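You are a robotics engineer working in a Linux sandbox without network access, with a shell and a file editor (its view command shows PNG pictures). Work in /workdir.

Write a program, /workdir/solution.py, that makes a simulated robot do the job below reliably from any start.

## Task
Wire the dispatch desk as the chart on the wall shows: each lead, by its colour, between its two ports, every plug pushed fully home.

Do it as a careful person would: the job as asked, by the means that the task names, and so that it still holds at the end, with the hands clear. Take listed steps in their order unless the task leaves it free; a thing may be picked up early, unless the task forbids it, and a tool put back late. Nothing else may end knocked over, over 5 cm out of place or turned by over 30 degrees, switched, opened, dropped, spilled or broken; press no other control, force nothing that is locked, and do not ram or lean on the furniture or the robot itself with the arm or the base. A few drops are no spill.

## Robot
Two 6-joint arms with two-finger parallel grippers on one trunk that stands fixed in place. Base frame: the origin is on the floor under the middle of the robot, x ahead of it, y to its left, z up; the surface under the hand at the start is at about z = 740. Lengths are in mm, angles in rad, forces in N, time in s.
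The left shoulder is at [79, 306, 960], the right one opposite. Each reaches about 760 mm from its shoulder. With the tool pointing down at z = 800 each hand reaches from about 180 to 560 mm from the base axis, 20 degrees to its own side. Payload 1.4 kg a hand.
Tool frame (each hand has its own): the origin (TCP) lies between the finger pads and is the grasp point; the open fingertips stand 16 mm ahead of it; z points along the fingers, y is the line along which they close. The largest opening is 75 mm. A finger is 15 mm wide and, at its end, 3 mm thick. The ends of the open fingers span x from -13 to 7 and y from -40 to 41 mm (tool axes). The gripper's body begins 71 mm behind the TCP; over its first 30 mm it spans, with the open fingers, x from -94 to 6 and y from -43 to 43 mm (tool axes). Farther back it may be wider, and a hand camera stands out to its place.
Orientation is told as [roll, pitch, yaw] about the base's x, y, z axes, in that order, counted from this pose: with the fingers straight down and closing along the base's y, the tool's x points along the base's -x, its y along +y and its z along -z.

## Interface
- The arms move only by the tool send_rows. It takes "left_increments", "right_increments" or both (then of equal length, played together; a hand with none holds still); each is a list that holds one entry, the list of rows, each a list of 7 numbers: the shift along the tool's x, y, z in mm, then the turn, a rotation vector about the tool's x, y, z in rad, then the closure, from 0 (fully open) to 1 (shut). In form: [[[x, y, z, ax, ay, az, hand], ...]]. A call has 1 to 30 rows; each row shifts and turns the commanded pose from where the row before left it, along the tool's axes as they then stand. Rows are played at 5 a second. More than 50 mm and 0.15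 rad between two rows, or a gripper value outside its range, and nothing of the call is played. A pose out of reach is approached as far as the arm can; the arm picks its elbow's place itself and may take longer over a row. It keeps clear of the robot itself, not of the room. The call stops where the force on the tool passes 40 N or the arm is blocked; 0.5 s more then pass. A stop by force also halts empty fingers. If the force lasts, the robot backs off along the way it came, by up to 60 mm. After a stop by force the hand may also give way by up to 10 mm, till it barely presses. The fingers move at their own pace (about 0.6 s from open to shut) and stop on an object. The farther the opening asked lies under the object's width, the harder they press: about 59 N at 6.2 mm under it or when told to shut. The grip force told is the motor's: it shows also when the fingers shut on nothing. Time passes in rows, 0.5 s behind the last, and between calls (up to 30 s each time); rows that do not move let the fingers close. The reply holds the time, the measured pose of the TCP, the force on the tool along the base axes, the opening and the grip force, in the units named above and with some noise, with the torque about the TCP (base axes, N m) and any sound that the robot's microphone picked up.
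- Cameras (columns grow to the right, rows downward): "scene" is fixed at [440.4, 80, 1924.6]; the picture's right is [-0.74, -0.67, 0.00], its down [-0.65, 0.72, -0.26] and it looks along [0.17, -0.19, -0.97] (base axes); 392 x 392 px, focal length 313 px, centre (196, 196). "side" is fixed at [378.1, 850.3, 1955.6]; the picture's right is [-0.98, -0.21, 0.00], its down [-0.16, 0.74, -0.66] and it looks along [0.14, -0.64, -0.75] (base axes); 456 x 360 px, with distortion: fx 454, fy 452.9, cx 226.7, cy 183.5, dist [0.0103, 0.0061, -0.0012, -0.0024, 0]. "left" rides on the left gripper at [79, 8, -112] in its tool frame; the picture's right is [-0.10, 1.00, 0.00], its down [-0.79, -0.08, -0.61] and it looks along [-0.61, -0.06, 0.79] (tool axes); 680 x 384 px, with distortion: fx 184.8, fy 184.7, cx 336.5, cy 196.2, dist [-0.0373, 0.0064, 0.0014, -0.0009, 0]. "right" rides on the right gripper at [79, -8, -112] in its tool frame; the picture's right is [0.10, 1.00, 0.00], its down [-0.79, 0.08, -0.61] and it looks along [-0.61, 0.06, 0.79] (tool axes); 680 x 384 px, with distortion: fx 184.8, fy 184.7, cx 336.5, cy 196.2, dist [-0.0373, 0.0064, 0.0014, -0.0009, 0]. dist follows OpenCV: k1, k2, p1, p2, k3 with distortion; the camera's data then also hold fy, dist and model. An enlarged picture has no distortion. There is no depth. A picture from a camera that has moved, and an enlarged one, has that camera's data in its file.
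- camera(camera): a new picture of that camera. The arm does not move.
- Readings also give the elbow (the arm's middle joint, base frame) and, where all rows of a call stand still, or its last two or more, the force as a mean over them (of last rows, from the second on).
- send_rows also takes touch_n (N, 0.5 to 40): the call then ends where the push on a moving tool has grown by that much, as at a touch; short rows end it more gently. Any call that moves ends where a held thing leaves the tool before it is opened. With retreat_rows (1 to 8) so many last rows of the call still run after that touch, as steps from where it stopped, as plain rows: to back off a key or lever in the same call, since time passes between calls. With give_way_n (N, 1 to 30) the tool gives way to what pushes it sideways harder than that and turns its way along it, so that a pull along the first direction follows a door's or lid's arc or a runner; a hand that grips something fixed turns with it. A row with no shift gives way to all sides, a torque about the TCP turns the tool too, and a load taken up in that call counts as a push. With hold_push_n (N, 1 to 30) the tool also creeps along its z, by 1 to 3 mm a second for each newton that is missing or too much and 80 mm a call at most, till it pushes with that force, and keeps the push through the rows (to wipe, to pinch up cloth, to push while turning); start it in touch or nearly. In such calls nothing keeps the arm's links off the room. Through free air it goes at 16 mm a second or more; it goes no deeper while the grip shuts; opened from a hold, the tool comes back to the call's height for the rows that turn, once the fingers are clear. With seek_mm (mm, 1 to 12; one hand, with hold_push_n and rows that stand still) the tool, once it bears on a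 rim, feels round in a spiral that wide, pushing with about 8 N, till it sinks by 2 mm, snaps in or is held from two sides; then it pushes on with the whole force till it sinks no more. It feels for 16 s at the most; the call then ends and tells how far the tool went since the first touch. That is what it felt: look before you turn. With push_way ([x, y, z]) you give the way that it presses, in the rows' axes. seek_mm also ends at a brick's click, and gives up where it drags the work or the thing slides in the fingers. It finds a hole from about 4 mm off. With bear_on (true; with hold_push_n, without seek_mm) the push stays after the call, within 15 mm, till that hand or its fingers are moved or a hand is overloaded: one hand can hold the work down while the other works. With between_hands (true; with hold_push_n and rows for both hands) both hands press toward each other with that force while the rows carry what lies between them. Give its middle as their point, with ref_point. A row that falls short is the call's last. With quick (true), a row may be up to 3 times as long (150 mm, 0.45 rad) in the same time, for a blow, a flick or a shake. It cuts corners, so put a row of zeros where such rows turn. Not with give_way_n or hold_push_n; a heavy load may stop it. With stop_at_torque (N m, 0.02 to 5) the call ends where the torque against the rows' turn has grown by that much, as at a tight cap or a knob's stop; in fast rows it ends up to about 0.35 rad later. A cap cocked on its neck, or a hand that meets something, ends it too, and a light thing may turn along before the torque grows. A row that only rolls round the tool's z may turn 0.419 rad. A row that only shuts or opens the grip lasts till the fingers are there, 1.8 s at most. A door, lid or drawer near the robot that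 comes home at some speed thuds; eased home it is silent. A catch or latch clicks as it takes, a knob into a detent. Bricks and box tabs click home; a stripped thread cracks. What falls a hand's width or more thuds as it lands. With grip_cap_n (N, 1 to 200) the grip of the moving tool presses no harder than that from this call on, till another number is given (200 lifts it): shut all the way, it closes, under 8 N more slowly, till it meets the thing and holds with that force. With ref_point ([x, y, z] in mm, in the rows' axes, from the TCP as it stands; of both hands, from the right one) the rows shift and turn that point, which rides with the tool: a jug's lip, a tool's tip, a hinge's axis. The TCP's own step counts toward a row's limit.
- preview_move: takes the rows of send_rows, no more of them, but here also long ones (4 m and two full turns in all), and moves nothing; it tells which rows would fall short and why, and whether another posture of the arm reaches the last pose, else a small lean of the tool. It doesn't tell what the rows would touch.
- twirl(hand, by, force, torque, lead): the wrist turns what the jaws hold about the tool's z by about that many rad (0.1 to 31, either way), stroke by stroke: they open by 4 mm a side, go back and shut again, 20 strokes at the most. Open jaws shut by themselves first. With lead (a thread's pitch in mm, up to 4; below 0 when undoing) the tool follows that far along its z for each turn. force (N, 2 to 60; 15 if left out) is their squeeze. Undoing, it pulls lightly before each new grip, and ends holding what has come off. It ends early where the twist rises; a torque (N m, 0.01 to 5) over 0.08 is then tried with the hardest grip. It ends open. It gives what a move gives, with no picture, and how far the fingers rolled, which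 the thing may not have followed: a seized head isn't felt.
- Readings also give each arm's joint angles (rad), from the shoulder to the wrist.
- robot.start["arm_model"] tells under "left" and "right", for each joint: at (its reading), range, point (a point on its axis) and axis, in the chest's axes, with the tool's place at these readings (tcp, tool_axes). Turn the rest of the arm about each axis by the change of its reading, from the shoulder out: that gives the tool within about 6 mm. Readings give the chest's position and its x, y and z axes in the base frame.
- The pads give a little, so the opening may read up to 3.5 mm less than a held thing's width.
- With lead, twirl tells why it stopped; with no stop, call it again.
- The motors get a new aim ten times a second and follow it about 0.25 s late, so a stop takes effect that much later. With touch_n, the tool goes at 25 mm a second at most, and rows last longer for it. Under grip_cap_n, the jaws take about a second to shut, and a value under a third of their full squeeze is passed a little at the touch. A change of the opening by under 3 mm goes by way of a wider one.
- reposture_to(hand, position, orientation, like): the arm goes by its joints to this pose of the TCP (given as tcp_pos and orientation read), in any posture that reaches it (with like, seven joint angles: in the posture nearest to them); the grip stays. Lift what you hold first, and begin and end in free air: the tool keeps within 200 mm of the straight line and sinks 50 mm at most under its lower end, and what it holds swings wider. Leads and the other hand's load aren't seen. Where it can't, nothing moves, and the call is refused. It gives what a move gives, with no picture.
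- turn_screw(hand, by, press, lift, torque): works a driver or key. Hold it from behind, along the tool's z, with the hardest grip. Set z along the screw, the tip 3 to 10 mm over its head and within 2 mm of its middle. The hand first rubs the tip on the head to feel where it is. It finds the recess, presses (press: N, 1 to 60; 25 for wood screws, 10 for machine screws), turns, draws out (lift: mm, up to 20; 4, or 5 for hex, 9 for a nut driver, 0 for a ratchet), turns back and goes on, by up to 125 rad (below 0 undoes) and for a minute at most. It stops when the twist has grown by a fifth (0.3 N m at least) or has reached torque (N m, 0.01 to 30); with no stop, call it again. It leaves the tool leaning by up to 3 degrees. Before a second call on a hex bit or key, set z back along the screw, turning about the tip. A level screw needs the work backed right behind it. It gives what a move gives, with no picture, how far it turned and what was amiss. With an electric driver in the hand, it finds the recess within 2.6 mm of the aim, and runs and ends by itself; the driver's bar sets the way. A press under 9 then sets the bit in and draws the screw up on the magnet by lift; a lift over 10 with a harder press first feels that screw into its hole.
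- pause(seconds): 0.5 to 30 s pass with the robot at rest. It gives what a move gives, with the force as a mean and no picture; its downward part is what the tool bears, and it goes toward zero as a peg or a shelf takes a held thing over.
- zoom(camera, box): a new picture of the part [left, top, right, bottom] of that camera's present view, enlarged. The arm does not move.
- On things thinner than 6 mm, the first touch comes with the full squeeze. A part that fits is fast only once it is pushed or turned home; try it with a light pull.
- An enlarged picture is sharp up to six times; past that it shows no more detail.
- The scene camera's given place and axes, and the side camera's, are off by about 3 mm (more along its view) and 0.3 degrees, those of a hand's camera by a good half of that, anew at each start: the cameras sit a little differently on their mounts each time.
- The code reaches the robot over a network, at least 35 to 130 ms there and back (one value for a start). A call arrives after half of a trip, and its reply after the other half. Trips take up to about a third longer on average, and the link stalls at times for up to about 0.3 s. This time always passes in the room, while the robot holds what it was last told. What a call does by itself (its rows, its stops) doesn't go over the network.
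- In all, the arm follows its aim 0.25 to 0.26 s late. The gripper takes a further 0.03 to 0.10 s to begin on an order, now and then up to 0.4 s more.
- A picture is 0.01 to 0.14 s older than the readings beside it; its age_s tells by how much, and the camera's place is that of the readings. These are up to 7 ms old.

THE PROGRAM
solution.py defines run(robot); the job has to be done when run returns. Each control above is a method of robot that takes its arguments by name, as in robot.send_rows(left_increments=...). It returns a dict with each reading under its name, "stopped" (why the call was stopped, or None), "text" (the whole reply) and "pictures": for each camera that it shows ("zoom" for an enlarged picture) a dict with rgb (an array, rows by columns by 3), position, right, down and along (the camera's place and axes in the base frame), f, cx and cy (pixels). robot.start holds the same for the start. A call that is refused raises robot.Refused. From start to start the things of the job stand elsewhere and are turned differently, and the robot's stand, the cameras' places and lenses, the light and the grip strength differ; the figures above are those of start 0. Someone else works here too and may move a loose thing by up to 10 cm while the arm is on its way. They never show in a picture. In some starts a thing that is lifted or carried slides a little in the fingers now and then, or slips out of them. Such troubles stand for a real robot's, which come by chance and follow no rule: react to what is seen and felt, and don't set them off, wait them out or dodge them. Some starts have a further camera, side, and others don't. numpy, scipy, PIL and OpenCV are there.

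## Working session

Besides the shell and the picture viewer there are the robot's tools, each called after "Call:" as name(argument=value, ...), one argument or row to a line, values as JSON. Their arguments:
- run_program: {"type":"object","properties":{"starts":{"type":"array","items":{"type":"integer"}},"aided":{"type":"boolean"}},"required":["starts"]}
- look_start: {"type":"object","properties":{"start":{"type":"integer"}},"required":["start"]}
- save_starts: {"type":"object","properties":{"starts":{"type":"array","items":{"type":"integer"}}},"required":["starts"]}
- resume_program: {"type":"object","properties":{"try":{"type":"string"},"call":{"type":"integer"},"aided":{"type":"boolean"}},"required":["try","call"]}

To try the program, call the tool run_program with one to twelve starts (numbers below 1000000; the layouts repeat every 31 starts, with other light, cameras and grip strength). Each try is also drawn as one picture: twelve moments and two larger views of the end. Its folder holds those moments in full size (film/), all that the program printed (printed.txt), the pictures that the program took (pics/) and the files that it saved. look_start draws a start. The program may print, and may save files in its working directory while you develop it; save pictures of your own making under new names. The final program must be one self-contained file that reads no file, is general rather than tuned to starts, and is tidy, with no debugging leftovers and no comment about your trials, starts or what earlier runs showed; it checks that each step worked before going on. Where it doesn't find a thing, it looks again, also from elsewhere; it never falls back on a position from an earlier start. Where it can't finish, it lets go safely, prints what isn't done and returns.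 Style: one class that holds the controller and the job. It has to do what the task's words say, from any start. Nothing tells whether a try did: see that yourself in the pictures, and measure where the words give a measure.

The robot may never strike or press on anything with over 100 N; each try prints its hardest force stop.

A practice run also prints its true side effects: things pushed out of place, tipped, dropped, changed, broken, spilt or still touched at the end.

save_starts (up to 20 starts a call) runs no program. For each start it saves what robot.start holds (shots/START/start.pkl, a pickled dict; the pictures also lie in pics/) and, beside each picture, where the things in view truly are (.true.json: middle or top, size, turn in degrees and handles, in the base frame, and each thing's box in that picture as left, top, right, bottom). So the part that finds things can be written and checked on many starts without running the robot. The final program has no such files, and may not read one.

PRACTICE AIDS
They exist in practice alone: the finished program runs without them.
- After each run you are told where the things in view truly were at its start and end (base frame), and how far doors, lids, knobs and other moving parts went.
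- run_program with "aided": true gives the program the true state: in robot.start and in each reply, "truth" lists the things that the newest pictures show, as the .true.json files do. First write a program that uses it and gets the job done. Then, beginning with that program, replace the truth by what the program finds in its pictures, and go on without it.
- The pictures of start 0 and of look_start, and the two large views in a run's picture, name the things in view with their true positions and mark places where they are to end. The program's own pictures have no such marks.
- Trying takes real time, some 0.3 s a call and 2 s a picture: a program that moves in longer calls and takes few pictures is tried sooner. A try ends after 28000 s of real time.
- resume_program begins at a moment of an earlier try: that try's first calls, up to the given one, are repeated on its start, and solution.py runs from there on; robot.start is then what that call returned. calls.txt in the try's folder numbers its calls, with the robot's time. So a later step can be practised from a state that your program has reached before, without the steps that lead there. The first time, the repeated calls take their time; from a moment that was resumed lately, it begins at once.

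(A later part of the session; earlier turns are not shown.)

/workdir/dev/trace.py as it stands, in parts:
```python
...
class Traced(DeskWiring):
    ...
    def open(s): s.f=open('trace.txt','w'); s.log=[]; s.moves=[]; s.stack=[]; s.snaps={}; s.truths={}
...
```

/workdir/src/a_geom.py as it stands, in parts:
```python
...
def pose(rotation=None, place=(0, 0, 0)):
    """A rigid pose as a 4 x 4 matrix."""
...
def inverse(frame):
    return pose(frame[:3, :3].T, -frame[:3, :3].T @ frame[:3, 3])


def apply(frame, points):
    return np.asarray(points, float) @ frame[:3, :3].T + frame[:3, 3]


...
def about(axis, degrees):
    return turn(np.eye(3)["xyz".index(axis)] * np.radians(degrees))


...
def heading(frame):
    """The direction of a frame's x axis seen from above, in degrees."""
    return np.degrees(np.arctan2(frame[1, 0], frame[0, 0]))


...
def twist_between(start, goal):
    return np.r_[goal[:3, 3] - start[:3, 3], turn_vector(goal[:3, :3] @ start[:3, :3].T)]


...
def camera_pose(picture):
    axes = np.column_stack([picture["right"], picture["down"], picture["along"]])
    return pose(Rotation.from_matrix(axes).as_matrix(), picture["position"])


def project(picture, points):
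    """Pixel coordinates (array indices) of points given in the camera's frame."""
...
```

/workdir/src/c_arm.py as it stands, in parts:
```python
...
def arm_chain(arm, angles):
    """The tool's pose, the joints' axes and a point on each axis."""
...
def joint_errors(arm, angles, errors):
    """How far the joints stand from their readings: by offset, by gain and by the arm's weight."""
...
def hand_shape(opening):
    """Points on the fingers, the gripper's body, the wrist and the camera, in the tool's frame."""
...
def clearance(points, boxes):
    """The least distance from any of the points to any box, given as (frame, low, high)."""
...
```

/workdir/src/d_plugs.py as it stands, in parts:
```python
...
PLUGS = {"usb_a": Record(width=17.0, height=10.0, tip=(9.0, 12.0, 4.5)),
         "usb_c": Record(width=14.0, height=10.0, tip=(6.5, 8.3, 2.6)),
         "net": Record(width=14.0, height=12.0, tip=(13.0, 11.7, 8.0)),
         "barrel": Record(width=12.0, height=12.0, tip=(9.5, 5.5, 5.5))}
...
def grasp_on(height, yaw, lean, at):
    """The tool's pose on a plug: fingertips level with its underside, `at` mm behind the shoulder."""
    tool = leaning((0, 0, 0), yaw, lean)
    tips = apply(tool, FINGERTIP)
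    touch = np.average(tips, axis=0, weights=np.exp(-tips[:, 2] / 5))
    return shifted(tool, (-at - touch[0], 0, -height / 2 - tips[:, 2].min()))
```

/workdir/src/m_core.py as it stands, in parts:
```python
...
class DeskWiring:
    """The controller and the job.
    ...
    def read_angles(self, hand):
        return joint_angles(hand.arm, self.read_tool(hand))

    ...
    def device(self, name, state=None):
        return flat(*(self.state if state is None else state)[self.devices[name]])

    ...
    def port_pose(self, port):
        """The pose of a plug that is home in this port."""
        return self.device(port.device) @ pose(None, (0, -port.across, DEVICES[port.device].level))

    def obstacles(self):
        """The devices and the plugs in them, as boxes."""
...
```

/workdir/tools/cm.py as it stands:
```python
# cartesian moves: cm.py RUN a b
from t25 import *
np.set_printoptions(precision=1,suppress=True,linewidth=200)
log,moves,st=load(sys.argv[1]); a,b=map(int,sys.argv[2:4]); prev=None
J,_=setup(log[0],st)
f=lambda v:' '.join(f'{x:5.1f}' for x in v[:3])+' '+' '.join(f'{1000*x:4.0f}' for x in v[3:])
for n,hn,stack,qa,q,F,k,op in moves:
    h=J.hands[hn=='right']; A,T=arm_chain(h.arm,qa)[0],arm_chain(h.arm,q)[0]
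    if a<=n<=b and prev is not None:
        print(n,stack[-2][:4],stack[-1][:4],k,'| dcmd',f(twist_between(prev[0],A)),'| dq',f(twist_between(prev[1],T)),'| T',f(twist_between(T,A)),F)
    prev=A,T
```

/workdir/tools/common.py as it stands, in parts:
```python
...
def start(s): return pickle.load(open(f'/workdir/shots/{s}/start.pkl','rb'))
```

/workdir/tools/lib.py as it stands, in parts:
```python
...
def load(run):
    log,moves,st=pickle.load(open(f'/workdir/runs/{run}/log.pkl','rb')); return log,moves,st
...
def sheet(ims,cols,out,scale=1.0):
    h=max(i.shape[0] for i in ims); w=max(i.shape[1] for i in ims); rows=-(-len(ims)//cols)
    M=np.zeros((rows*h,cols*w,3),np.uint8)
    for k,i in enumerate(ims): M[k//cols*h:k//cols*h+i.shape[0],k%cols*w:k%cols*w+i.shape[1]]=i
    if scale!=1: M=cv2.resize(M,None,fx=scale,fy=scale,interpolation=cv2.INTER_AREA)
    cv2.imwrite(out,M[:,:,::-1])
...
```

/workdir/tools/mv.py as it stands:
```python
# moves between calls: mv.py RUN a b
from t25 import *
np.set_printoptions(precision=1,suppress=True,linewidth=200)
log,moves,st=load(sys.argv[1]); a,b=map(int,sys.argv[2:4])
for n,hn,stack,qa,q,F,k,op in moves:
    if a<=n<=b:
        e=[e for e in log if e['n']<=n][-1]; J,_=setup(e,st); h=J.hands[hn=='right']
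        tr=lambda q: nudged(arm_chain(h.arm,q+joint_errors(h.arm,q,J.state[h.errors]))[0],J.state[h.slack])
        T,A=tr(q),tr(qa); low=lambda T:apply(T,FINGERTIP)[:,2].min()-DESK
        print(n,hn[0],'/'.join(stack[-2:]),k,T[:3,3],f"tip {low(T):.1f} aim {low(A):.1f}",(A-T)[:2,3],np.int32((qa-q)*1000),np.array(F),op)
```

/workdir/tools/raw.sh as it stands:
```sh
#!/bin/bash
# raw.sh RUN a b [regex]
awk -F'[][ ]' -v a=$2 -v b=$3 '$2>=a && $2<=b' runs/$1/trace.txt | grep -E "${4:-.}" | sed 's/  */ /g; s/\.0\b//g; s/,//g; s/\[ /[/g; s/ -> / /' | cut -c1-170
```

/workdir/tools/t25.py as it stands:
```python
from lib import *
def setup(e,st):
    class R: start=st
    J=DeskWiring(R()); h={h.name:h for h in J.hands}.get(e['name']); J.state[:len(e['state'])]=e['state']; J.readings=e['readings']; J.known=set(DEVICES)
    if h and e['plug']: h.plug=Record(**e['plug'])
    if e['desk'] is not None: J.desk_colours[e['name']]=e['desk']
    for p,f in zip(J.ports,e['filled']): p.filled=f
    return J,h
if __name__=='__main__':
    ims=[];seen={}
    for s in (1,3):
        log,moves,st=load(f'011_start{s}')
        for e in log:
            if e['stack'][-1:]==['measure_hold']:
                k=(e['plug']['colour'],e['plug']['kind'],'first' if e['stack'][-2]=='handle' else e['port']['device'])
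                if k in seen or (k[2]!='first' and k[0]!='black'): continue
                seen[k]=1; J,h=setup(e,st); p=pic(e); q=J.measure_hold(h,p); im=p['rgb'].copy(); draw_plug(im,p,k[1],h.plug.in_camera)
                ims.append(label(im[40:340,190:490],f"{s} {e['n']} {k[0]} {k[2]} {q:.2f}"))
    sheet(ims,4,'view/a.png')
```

View /workdir/view/a.png

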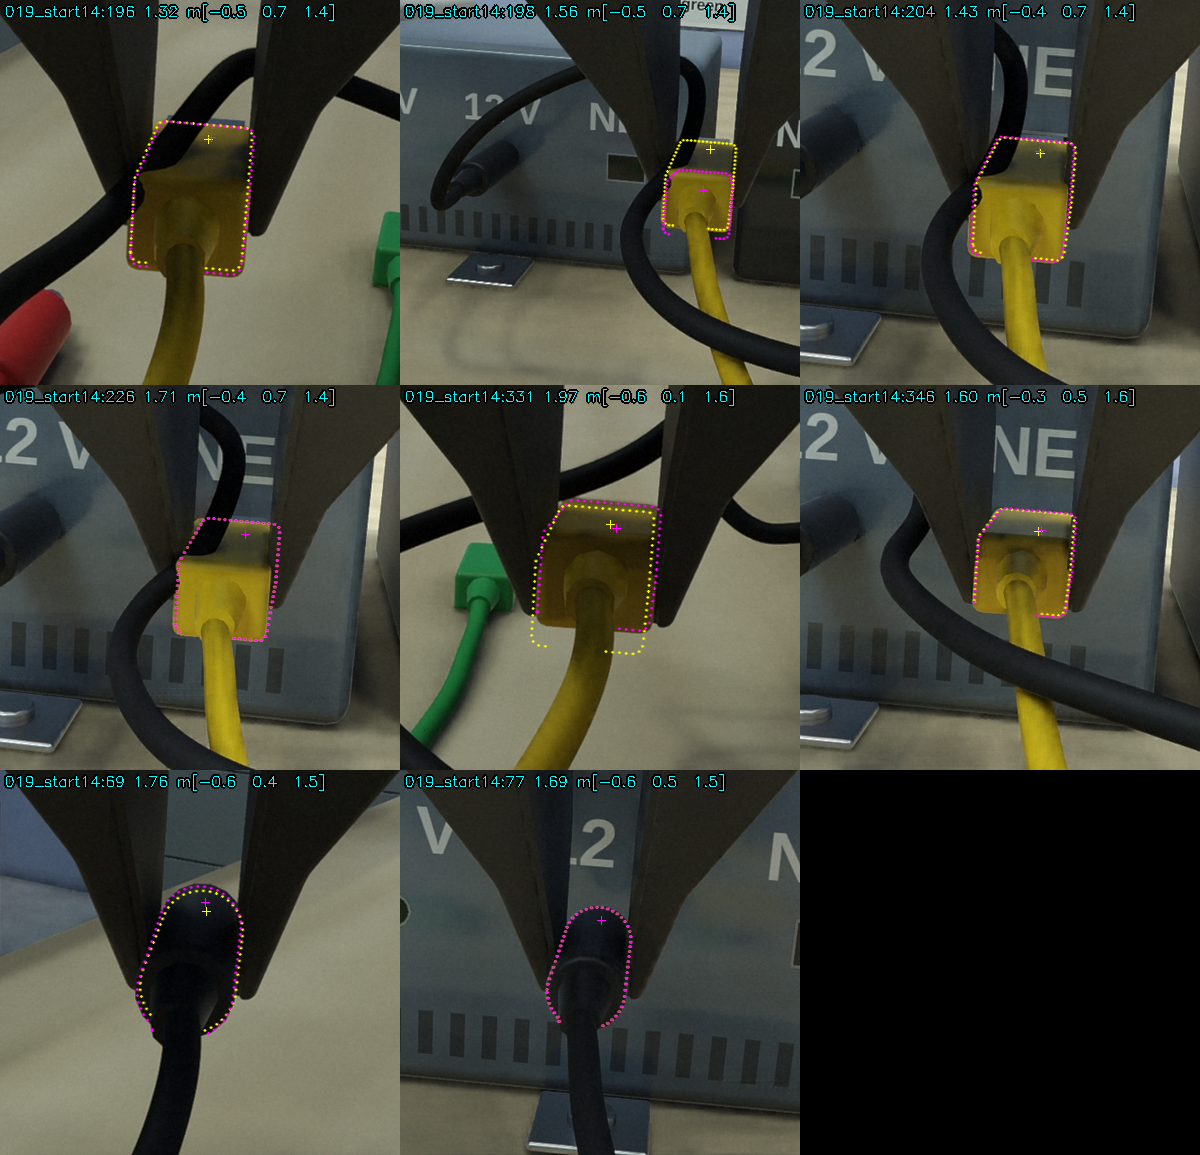

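```bash
cd /workdir && cat tools/maps.py | cut -c1-220; python tools/maps.py 019_start13 395 740
```

```text
# top views of all surveys of a run: maps.py RUN [first last]
from fake import *
run=sys.argv[1]; log,moves,st=load(run); a,b=(map(int,sys.argv[2:4]) if len(sys.argv)>2 else (0,99999))
sc=[e for e in log if e['name']=='scene']; ims=[]
for k in range(0,len(sc)-2,3):
    e=sc[k]
    if not a<=e['n']<=b: continue
    J,_=setup(e,st); c=J.device('computer')[:2,3]; pts=desk_points(c-(300,330),c+(40,470)); top=np.zeros(pts.shape,np.float32)
    for j in (0,2,1):
        p=pic(sc[k+j]); v=J.view('scene',p,camera_pose(p),'black'); t=seen_at(v,v.balanced,pts); top[t.any(2)]=t[t.any(2)]
    ims.append(label(cv2.resize(np.uint8(np.clip(top*200,0,255)),None,fx=.5,fy=.5,interpolation=cv2.INTER_AREA),str(e['n']+2)))
sheet(ims,4,'view/a.png')
```

View /workdir/view/a.png

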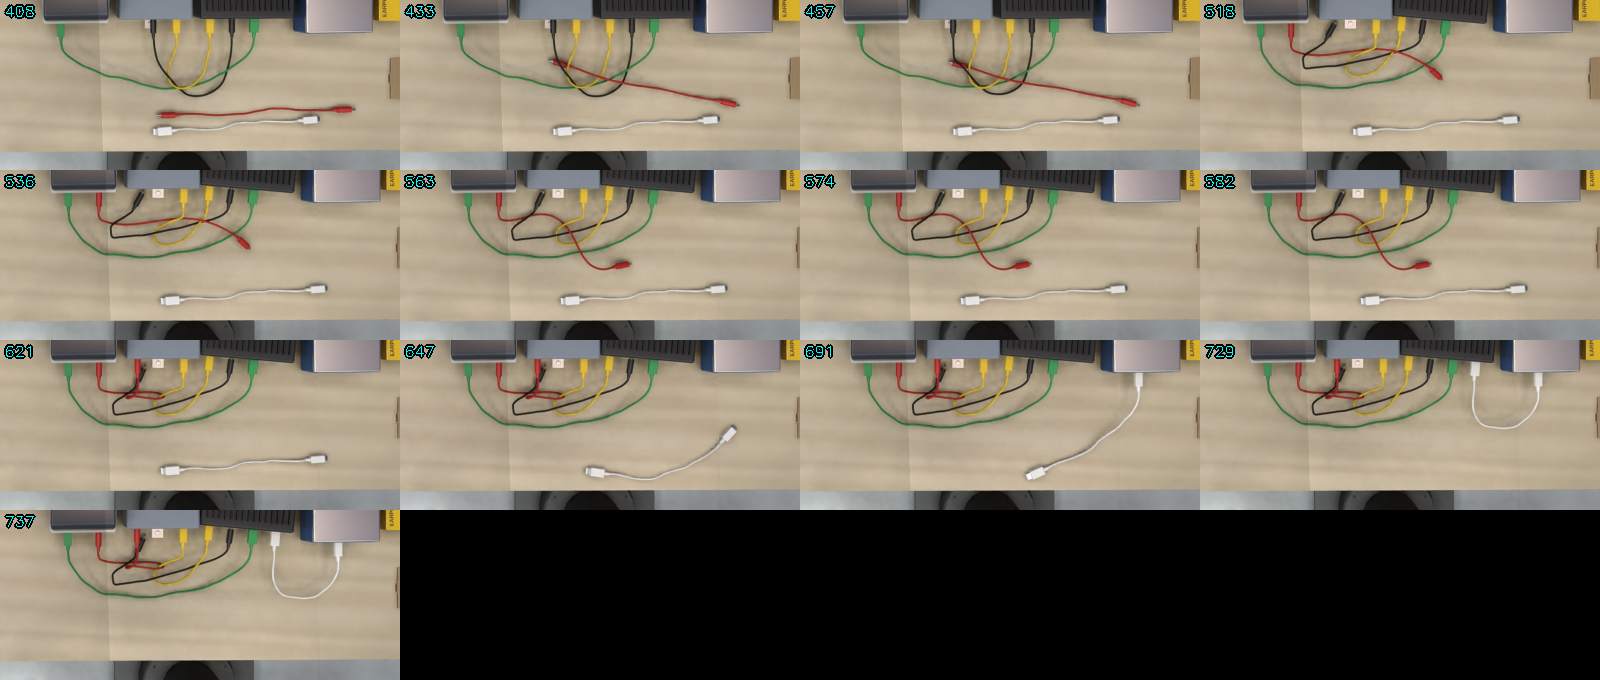

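```bash
cd /workdir && cat tools/fake.py | cut -c1-240; ls shots | wc -l; ls shots/3/pics; python - <<'E'
import json
T=json.load(open('/workdir/shots/3/pics/000_scene.true.json'))
print([ (t['name'],t.get('centre'),t.get('yaw')) for t in T if t['name'].split()[-1] in('printer','computer','scale','box','power','strip')])
E
```

```text
# dry run of survey + planning on logged scene pictures: fake.py run n
from t25 import *
exec(open('/workdir/dev/trace.py').read())
def fake(run,n,out=sys.stdout):
    log,moves,st=load(run); es=[e for e in log if n<=e['n']<n+3]; it=iter(es)
    class R:
        start=st; Refused=Exception
        def zoom(s,camera,box): return {'text':'','pictures':{'zoom':pic(next(it))}}
    os.chdir('/tmp'); J=Traced(R()); os.chdir('/workdir'); J.f=out; e=es[0]
    J.state[:len(e['state'])]=e['state']; J.registered=len(J.state)==len(e['state']); J.readings=e['readings']; J.known=set(DEVICES); J.sought=set()
    for p,f in zip(J.ports,e['filled']): p.filled=f
    for h in J.hands: h.parked=True
    J.survey(); return J,e
def mapview(J):
    d=J.desk; top=np.zeros(d.points.shape,np.float32)
    for t in d.tiles: v=J.view('scene',t.picture,t.camera,'black'); top[:,t.own]=seen_at(v,v.balanced,d.points[:,t.own])
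    im=np.uint8(np.clip(top*200,0,255)); im[d.free^ndimage.binary_erosion(d.free)]=(255,0,255)
    im[d.leads['white']>0.5]=(0,255,255); return im
if __name__=='__main__':
    ims=[]
    for a in sys.argv[1:]:
        run,n=a.split(':'); J,e=fake(run,int(n)); print('next',J.next_lead(),[J.shows_plug(p) for p in J.ports if p.filled]); ims.append(label(mapview(J),a))
        for c in CHART:
            if J.open_ports(c):
                pairs=J.assign(c,DeskWiring.search_from_above(J,c)); t=time.time(); g=DeskWiring.next_grasp(J,pairs)
                print(c,brief([p[1] for p in pairs]),g and _h(J,g)[1:4],round(time.time()-t,1))
    sheet(ims,2,'view/a.png',0.65)
31
000_left.json
000_left.png
000_left.true.json
000_right.json
000_right.png
000_right.true.json
000_scene.json
000_scene.png
000_scene.true.json
000_side.json
000_side.png
000_side.true.jsonTraceback (most recent call last):
  File "<stdin>", line 3, in <module>
TypeError: string indices must be integers, not 'str'
```

```bash
cd /workdir && python - <<'E'
import json
T=json.load(open('/workdir/shots/3/pics/000_scene.true.json'))
print(T.keys()); L=[v for v in T.values() if isinstance(v,list)][0]
print([ (t['name'],t.get('centre'),t.get('yaw'),t.get('size')) for t in L if t['name'].split()[-1] not in('plug','lead') and 'brown' not in t['name']])
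E
```

```text
dict_keys(['time_s', 'things'])
[('thermal printer', [605.0, 136.0, 808.0], -83.0, [125.0, 180.0, 136.0])]
```

```bash
cd /workdir && python - <<'E'
import json,pickle
out={}
for s in range(31):
    D={}
    for c in('scene','left','right','side'):
        try: T=json.load(open(f'/workdir/shots/{s}/pics/000_{c}.true.json'))['things']
        except Exception: continue
        for t in T:
            if t['name'].split()[-1] not in('plug','lead') and 'brown' not in t['name']: D[t['name']]=(t['centre'][:2],t['yaw'])
    print(s,D)
E
```

```text
0 {}
1 {}
2 {'postal scale': ([537.0, -269.0], -89.0)}
3 {'thermal printer': ([605.0, 136.0], -83.0)}
4 {}
5 {'small computer': ([545.0, -100.0], -90.0)}
6 {}
7 {'postal scale': ([550.0, -215.0], -90.0)}
8 {}
9 {}
10 {}
11 {'small computer': ([545.0, -50.0], -90.0)}
12 {}
13 {}
14 {'postal scale': ([513.0, -327.0], -97.0)}
15 {}
16 {'postal scale': ([594.0, -322.0], -90.0)}
17 {'postal scale': ([565.0, -169.0], -92.0)}
18 {'postal scale': ([517.0, -170.0], -92.0)}
19 {}
20 {'postal scale': ([578.0, -278.0], -100.0)}
21 {}
22 {'small computer': ([595.0, -100.0], -90.0)}
23 {}
24 {}
25 {}
26 {}
27 {}
28 {}
29 {}
30 {}
```

```bash
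cd /workdir && cat > tools/t62.py <<'E'
from t25 import *
for run in sorted(glob.glob('runs/01[689]_*')):
    run=run[5:]; log,moves,st=load(run); e=[e for e in log if e['name']=='scene'][3]; J,_=setup(e,st)
    P=inverse(J.device('power'))@J.device('printer'); S=inverse(J.device('computer'))@J.device('scale')
    s=f"{run[9:]:>2} P {P[0,3]:4.0f} {P[1,3]:4.0f} {heading(P):3.0f} S {S[0,3]:4.0f} {S[1,3]:4.0f} {heading(S):3.0f}"
    for port in J.ports:
        for p in J.ports: p.filled=p is not port
        m=[]
        for lean,at,roll in ((40,19,0),(46,19,0),(46,23,0),(52,23,0),(40,19,10),(40,19,20)):
            home=J.port_pose(port)@pose(about('x',roll))@grasp_on(PLUGS[port.kind].height,0,lean,at)
            m.append(round(clearance(apply(home,hand_shape(16)),J.obstacles())))
        if m[0]<7: s+=f" | {port.colour} {port.device} {m}"
    print(s)
E
python tools/t62.py
```

```text
 4 P   -8  156  -0 S   -7 -168  -2
 5 P  -21  153   6 S    1 -165   0
 6 P  -21  144  18 S  -12 -171  -2
 7 P    0  149  -0 S    0 -165   0
10 P   21  155  -2 S    9 -169  -5
11 P   -3  149  -1 S    7 -166  -3
 8 P   -3  150   3 S   17 -173  -5
 9 P   13  154  -0 S  -12 -166  -2
12 P   14  155   5 S   15 -169  -3
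13 P   -6  150   0 S  -29 -171   1
14 P   10  153   1 S  -37 -168  -7
15 P  -28  137  13 S    7 -171  -4 | red power [3, 3, 7, 14, 9, 9]
16 P   -6  149   1 S   -5 -172  -0
17 P  -24  152   6 S   16 -165  -2
18 P  -26  148  14 S  -33 -167  -2
19 P  -26  148  15 S  -26 -170  -7
```

```bash
cd /workdir && python tools/mv.py 019_start13 272 286; ls runs/019_start13/film; cat > tools/t63.py <<'E'
from t25 import *
log,moves,st=load('019_start13')
for n,hn,stack,qa,q,F,k,op in moves:
    if n in(276,277,278,279,280,281):
        e=[e for e in log if e['n']<=n][-1]; J,_=setup(e,st); h=J.hands[0]
        T,ax,pts=arm_chain(h.arm,q+joint_errors(h.arm,q,J.state[h.errors])); P=inverse(J.device('printer'))
        print(n,apply(P,pts[2:5]).round().tolist(),ax[4].round(2))
print(h.arm.links,h.arm.wrist)
E
python tools/t63.py; grep -n leant runs/019_start13/trace.txt | cut -c1-40; grep -l leant runs/*/trace.txt
```

```text
272 l take/travel 20 [442.  195.1 805.4] tip 47.6 aim 45.0 [-2.5 -0.3] [ 0  3  7 -3  1  0] [-0.3  0.1 -0.3] 40.1
274 l descend/steer 4 [438.6 195.1 783.8] tip 26.0 aim 24.3 [-1.3 -0.4] [ 0  6 -1  3  3  0] [ 0.6 -0.1  0.1] 24.1
275 l descend/steer 4 [436.7 194.5 771.6] tip 13.9 aim 12.6 [1.2 0.2] [ 0  5 -4 -2  0  2] [0.7 0.5 1.3] 24.1
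276 l descend/steer 4 [439.5 195.2 765.9] tip 8.1 aim 6.4 [ 0.9 -0.1] [-1  8 -8  2 -2  2] [-0.5  0.1  0.3] 24.1
277 l descend/steer 3 [440.9 195.  762.1] tip 4.3 aim 2.7 [-0.8 -0.2] [ 0  5 -1  1  0  1] [2.1 0.  0.1] 24.1
278 l descend/steer 3 [441.4 195.4 760.9] tip 3.1 aim -0.8 [-3.  -0.6] [-1  9  3 -1  1  0] [-0.1  1.   1.3] 24.1
279 l descend/steer 3 [442.7 195.1 759.3] tip 1.6 aim -4.3 [-6.5 -0.8] [-1 15  3 10  2 -4] [-1.6  0.1  1.9] 24.1
280 l descend/steer 3 [442.2 194.9 759.1] tip 1.4 aim -7.7 [-9.6 -0.8] [ 0 26  1 18  5 -5] [-0.7  0.9  2.1] 24.1
281 l descend/steer 3 [442.2 194.7 759.9] tip 2.1 aim -11.0 [-12.6  -0.5] [-2 35  4 19 -1 -6] [-2.6  0.2  3.7] 24.1
282 l take/descend 3 [442.6 194.4 761.1] tip 3.4 aim -5.1 [-7.2 -0. ] [ 0 19  9 -1  1 -2] [ 2.1  0.6 -0.1] 24.1
283 l take/grip 4 [443.1 194.7 760.7] tip 3.0 aim -5.1 [-7.6 -0.3] [-1 18  8  3  0 -1] [-2.4  0.1  2.3] 13.0
284 l handle/take 6 [441.1 195.3 799.3] tip 41.5 aim 48.0 [ 2.  -0.6] [  0 -16   0   3   4  -1] [ 0.2  0.5 -1.3] 12.8
285 l lay_down/travel 14 [380.3 363.5 780.9] tip 23.1 aim 22.0 [-2.4 -0.4] [-1 -2 10 -5 -4  4] [-0.9 -0.4  0.7] 12.8
286 l descend/steer 4 [377.3 362.4 771. ] tip 13.3 aim 12.8 [-1.3  0.4] [ 0 -1  4 -1 -4  3] [0.1 0.  1.1] 12.8
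00_0s.png
01_55s.png
02_99s.png
03_150s.png
04_215s.png
05_301s.png
06_421s.png
07_584s.png
08_807s.png
09_949s.png
10_1111s.png
11_1306s.png
276 [[-253.0, -25.0, 415.0], [-70.0, -31.0, 241.0], [-70.0, -31.0, 167.0]] [-1.    0.02 -0.  ]
277 [[-251.0, -25.0, 412.0], [-69.0, -32.0, 237.0], [-69.0, -32.0, 163.0]] [-1.    0.02 -0.  ]
278 [[-250.0, -25.0, 412.0], [-69.0, -31.0, 236.0], [-69.0, -31.0, 162.0]] [-1.    0.02 -0.  ]
279 [[-250.0, -25.0, 411.0], [-70.0, -31.0, 235.0], [-69.0, -32.0, 161.0]] [-1.    0.02 -0.02]
280 [[-250.0, -25.0, 411.0], [-70.0, -32.0, 234.0], [-69.0, -32.0, 160.0]] [-1.    0.02 -0.01]
281 [[-249.0, -25.0, 411.0], [-69.0, -31.0, 234.0], [-69.0, -31.0, 160.0]] [-1.    0.02 -0.01]
[ 20.001 263.992 252.288  73.99 ] [ -43.977   -0.016 -166.287]
151:[279 455]      ! ['the left forearm 
152:[280 456]      ! ['the left forearm 
153:[281 457]      ! ['the left forearm 
154:[282 458]     ! ['the left forearm l
156:[283 460]     ! ['the left forearm l
runs/019_start13/trace.txt
```

```bash
cd /workdir && cat > tools/t64.py <<'E'
from t25 import *
ims=[]
for s in (0,1,2,3,4,5,6,7,8):
    st=pickle.load(open(f'shots/{s}/start.pkl','rb'))
    if 'side' not in st['pictures']: continue
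    class R: start=st
    J=DeskWiring(R())
    for cam in('side','scene'):
        h=J.hands[0]; p=st['pictures'][cam]; T,ax,pts=arm_chain(h.arm,J.read_angles(h)); k=5
        u=project(p,apply(inverse(camera_pose(p)),pts[4]-np.outer([0,35,70,105],ax[4]))); im=cv2.resize(p['rgb'],None,fx=k,fy=k,interpolation=cv2.INTER_CUBIC); im=np.uint8(255*(im/255)**0.6)
        for v in u: cv2.circle(im,tuple(np.int32((v+.5)*k)),3,(255,0,255),-1)
        c=np.int32(u[1]*k); ims.append(im[max(c[1]-160,0):c[1]+160,max(c[0]-170,0):c[0]+170])
    if len(ims)>=4: break
sheet(ims,4,'view/a.png')
E
python tools/t64.py
```

```text
(no output)
```

View /workdir/view/a.png

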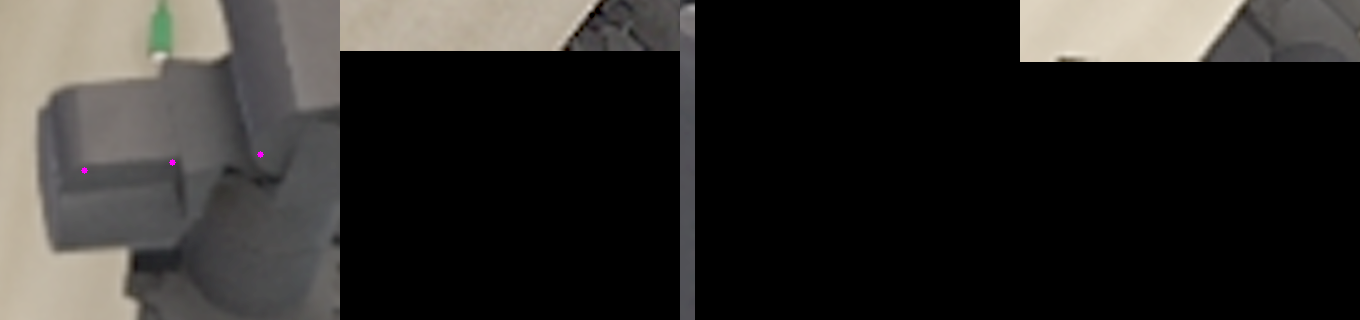

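```bash
cd /workdir && cat tools/pics.py | cut -c1-200; tools/raw.sh 019_start13 408 490 'look_at|measure|resting|!|grip'
```

```text
from lib import *
log,moves,st=load(sys.argv[1]); ns=list(map(int,sys.argv[2:])) 
sheet([label(pic(e)['rgb'],f"{e['n']} {e['name']} {e['stack'][-1]}") for e in log if e['n'] in ns or (not ns and e['stack'][-1]=='find_devices')],3,'view/a.png',float(os.environ.get('S',0.7)))
[410 655] look_at_lying barrel 0.99 [323.3 144.2 748.1] [92. -4. 4.] TRUE [324 141 746] yaw 91 tilt 90 
[418 666] grip 0 10.5 z 0.1 [0.1 0.4 0.7] 
[419 668] resting_place [431. 106. 746.] [40. 0. 0.] 
[428 682] grip 22.5 22.5 z -2.3 [0 -0.2 1.6] 
[435 697] look_at_lying barrel 0.87 [428. 163.3 745.9] [76. 6. 4.] TRUE [429 158 749] yaw 19 tilt 79 
[444 709] grip 18.6 18.5 z 18.3 [0 0.7 -0.5] 
[451 718] grip 0 1.3 z 11 [1.6 -0.7 4] 
[452 719] grip 20 20.4 z 4.2 [-0.1 0.1 2.8] 
[459 734] look_at_lying barrel 0.7 [425. 166. 747.2] [76. 9. -8.] TRUE [426 159 748] yaw 6 tilt 80 
[468 746] grip 0 10.5 z 3.6 [1.8 -0.1 1.9] 
[470 748] measure_hold 0.98 [25.4 -0.2 -21. -0. 12.4 1.3] 
[472 754] look_at_port True [-48.4 -64. 24.1] [512.2 328.2 0.8] TRUE [435 235 808] yaw 145 tilt 104 dev [604 326] 1 
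[472 754] measure_hold 1.02 [25.4 -0.2 -21. -0. 12.4 1.3] 
[474 760] ! ['heard: pop']
[479 765] look_at_port True [-9. 3.9 1.8] [511.7 329.2 0.9] TRUE [474 299 786] yaw 158 tilt 103 dev [604 326] 1 
[479 765] measure_hold 1.35 [26. 0.1 -13.8 0.3 -3. 1.9] 
[487 774] look_at_port True [-9.5 2.3 3.7] [511.7 329.2 1. ] TRUE [475 298 786] yaw -176 tilt 87 dev [604 326] 1 
[487 774] measure_hold 1.27 [26. 0.4 -13.8 0.2 -2.3 1.9] 
```

```bash
cd /workdir && python tools/cm.py 019_start13 469 476; python tools/pics.py 019_start13 435 459 470 472 479 528; cat > tools/t65.py <<'E'
from t25 import *
rows=[]
for run in sorted(glob.glob('runs/01[89]_*')):
    run=run[5:]; log,moves,st=load(run); J,_=setup(log[0],st)
    for n,hn,stack,qa,q,F,k,op in moves:
        if stack[-1] in('travel','take') and 7<op<19:
            h=J.hands[hn=='right']; m=twist_between(arm_chain(h.arm,qa)[0],arm_chain(h.arm,q)[0])
            rows.append((run,n,k,np.linalg.norm(m[:3]),np.degrees(np.linalg.norm(m[3:])),np.linalg.norm(F)))
A=np.array([r[2:] for r in rows]); print(len(A))
for sel in (A[:,0]==1,A[:,0]>1): print(np.percentile(A[sel,1:],[50,90,99],axis=0).round(1).tolist())
for r in rows:
    if r[3]>9 or r[4]>2 or r[5]>5: print(r[0],r[1],r[2],np.round(r[3:],1))
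E
python tools/t65.py
```

```text
469 hand take 6 | dcmd   3.0  -0.1  50.1   -0  -16   -5 | dq  -2.5   2.8  38.1    9   15    1 | T   2.9  -3.1   7.2  -10  -16   -2 [0.9, -1.4, 0.5]
471 brin trav 26 | dcmd   0.1 111.1  15.0    3 -397 -1320 | dq   3.4  84.0  24.6  -86 -465 -1400 | T  -0.4  24.0  -2.4   70   12   91 [2.8, -4.0, -1.2]
473 aim stee 7 | dcmd  15.4  55.9 -18.9   56   19   73 | dq  18.1  27.2 -15.9  -14   10  -14 | T  -3.1  52.8  -5.4  142   21  177 [2.0, -13.7, -1.6]
474 aim stee 10 | dcmd   2.3  33.9  -2.6   90   14  107 | dq   9.0  38.7  -3.8   84   -1  132 | T  -9.8  47.9  -4.2  145   39  153 [1.3, -11.0, -0.1]
475 aim stee 4 | dcmd   6.1  -5.0  -2.0    3    7  -23 | dq   3.7  -0.9  -2.4   18   14   -2 | T  -7.4  43.8  -3.8  132   28  131 [0.4, -9.1, -0.6]
476 aim adva 3 | dcmd   3.2  -3.3   0.3    1   -2   -8 | dq   1.4   0.2  -0.4    8    2   -3 | T  -5.6  40.3  -3.1  125   24  126 [0.4, -9.3, 0.1]
569
[[4.3, 0.6, 2.4], [6.3, 0.9, 5.3], [7.9, 1.1, 8.0]]
[[4.1, 0.6, 1.2], [7.6, 0.9, 2.6], [9.0, 1.1, 7.0]]
018_start11 244 6 [9.9 0.9 1.2]
018_start11 511 20 [2.2 0.6 8.2]
018_start9 97 1 [8.1 0.7 5.1]
018_start9 377 5 [9.8 0.8 0.6]
019_start12 106 1 [6.9 0.4 5.2]
019_start12 109 1 [3.7 0.3 5.5]
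019_start12 395 6 [4.9 0.4 7. ]
019_start12 396 15 [7.8 0.9 7.2]
019_start13 118 1 [5.3 0.3 7.5]
019_start13 119 1 [2.2 0.2 8.1]
019_start13 471 26 [24.2  6.6  5. ]
019_start14 411 1 [7.9 0.5 6.4]
019_start14 412 1 [7.  0.6 6.1]
019_start14 415 1 [5.7 0.7 5.7]
019_start14 417 1 [5.1 0.6 5.8]
019_start14 419 1 [5.  0.8 5.5]
019_start15 94 1 [4.6 0.7 5.3]
019_start15 98 1 [4.3 0.6 5.7]
019_start15 100 1 [3.5 0.8 5.9]
019_start15 101 1 [3.6 0.9 6. ]
019_start15 103 1 [4.  0.9 5.3]
019_start15 619 6 [8.1 1.  7. ]
019_start16 57 1 [1.  0.2 6.5]
019_start16 58 1 [0.8 0.1 5.7]
019_start16 61 1 [1.5 0.3 5. ]
019_start16 65 1 [0.9 0.2 8.7]
019_start16 66 1 [0.8 0.3 8. ]
019_start16 69 1 [1.7 0.3 6.4]
019_start16 70 1 [2.6 0.3 7.1]
019_start16 72 1 [3.5 0.2 5.9]
019_start16 73 1 [2.1 0.5 5.6]
019_start16 319 1 [5.  0.3 5.5]
019_start16 596 6 [8.1 0.8 8.8]
```

View /workdir/view/a.png

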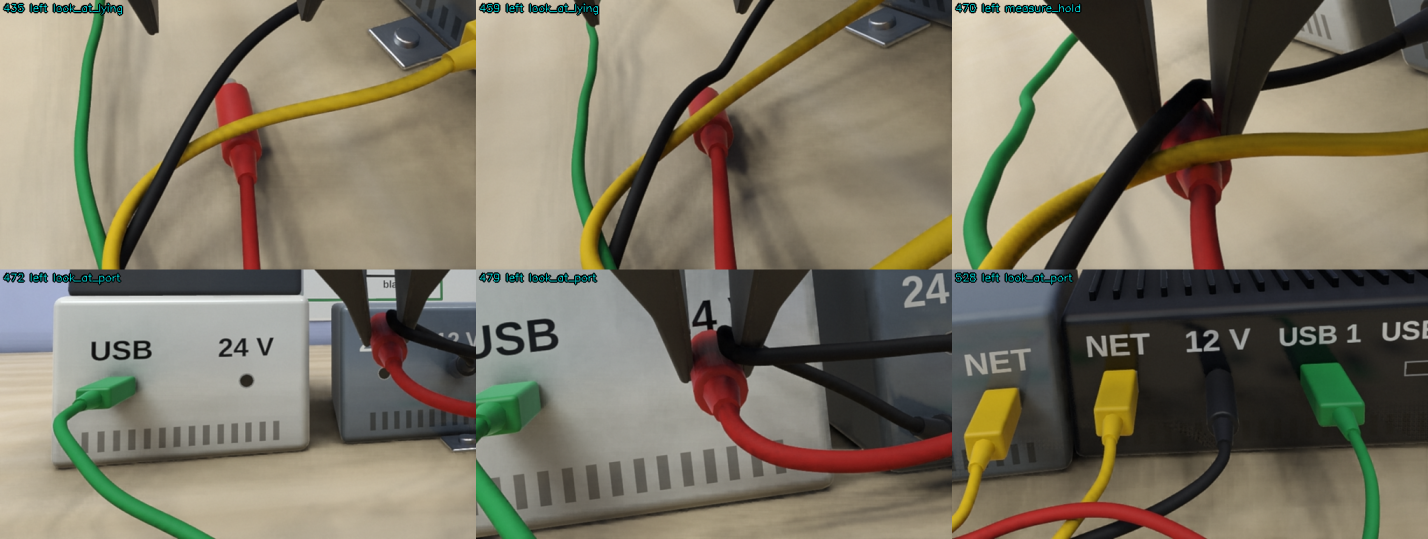

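```bash
cd /workdir && sed -i "s/and 7<op<19/and not 7<op<19/; s/if r\[3\]>9 or r\[4\]>2 or r\[5\]>5/if r[3]>10 or r[4]>1.7/; s/for sel in (A\[:,0\]==1,A\[:,0\]>1)/for sel in (A[:,0]>1,)/" tools/t65.py && python tools/t65.py; tools/raw.sh 019_start17 70 112 'search|look_at_l|desc|survey'; python tools/mv.py 019_start17 87 96; python tools/pics.py 019_start17 87 111 74 75 76
```

```text
625
[[2.6, 0.4, 1.4], [4.4, 0.6, 2.8], [6.7, 0.8, 4.7]]
019_start13 515 17 [6.3 1.9 1.3]
019_start13 519 16 [5.4 1.9 0.7]
[75 154] survey [-4.8 2.4] 204 469 
[75 154] search_from_above yellow 
[85 182] search_by_hand yellow (net 297 -74 -101 m0.84)(net 465 -292 87 m0.68)(net 464 -316 -90 m0.65)(net 510 -326 179 m0.66)(net 542 -289 -21 m0.61)(net 297 -76 -102 m0
[88 188] look_at_lying net 0.9 [294.2 -82.2 749.6] [-102. -1. -2.] TRUE [299 -76 746] yaw -101 tilt 90 
[93 195] descend 10.3 
[99 204] survey [-4.6 2.8] 204 470 
[99 204] search_from_above yellow 
[109 231] search_by_hand yellow (net 299 -75 -101 m0.79)(net 465 -293 88 m0.68)(net 466 -316 -93 m0.65)(net 520 -326 179 m0.64)(net 541 -286 -1 m0.65)(net 542 -326 1 m0.5
[111 237] look_at_lying net 0.9 [295.3 -84.7 748. ] [-100. -2. -1.] TRUE [300 -75 746] yaw -100 tilt 90 
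89 l descend/steer 4 [295.2 -71.6 784.2] tip 27.0 aim 23.8 [-1.3  2.9] [2 4 3 5 1 6] [ 0.4 -0.9 -0.3] 24.0
90 l descend/steer 4 [294.4 -67.3 769.9] tip 12.6 aim 11.8 [1.2 1.2] [ 4  1  2 -3  3  4] [-0.8  1.1 -1.1] 24.0
91 l descend/steer 4 [298.2 -69.5 768.3] tip 11.0 aim 6.1 [0.1 1.8] [  3  11   4 -11   3   2] [-0.2 -0.3  1.5] 24.0
92 l descend/steer 3 [299.1 -70.5 767.6] tip 10.3 aim 1.2 [-2.1  3.2] [  2  21   5 -10   4   3] [-1.   2.4  4.4] 24.0
93 l take/descend 2 [299.7 -70.8 768.2] tip 11.0 aim 6.2 [-1.5  1.7] [ 0 10  4 -6  0  0] [-1.   1.   1.2] 24.0
94 l let_go/grip 4 [299.3 -71.3 768.2] tip 11.0 aim 6.2 [-1.1  2.2] [ 1  9  5 -5  0  0] [-1.6 -1.   1.9] 36.0
95 l let_go 5 [300.8 -53.7 803.2] tip 45.9 aim 51.3 [ 1.7 -2.2] [ 0 -9 -7  6  3  1] [ 1.  -0.2 -0.7] 36.0
96 l survey/travel 26 [234.3 471.9 999.5] tip 242.8 aim 243.3 [ 0.7 -1.8] [ -6   1  -2   5  -1 -13] [ 0.3 -0.3 -0.6] 36.0
```

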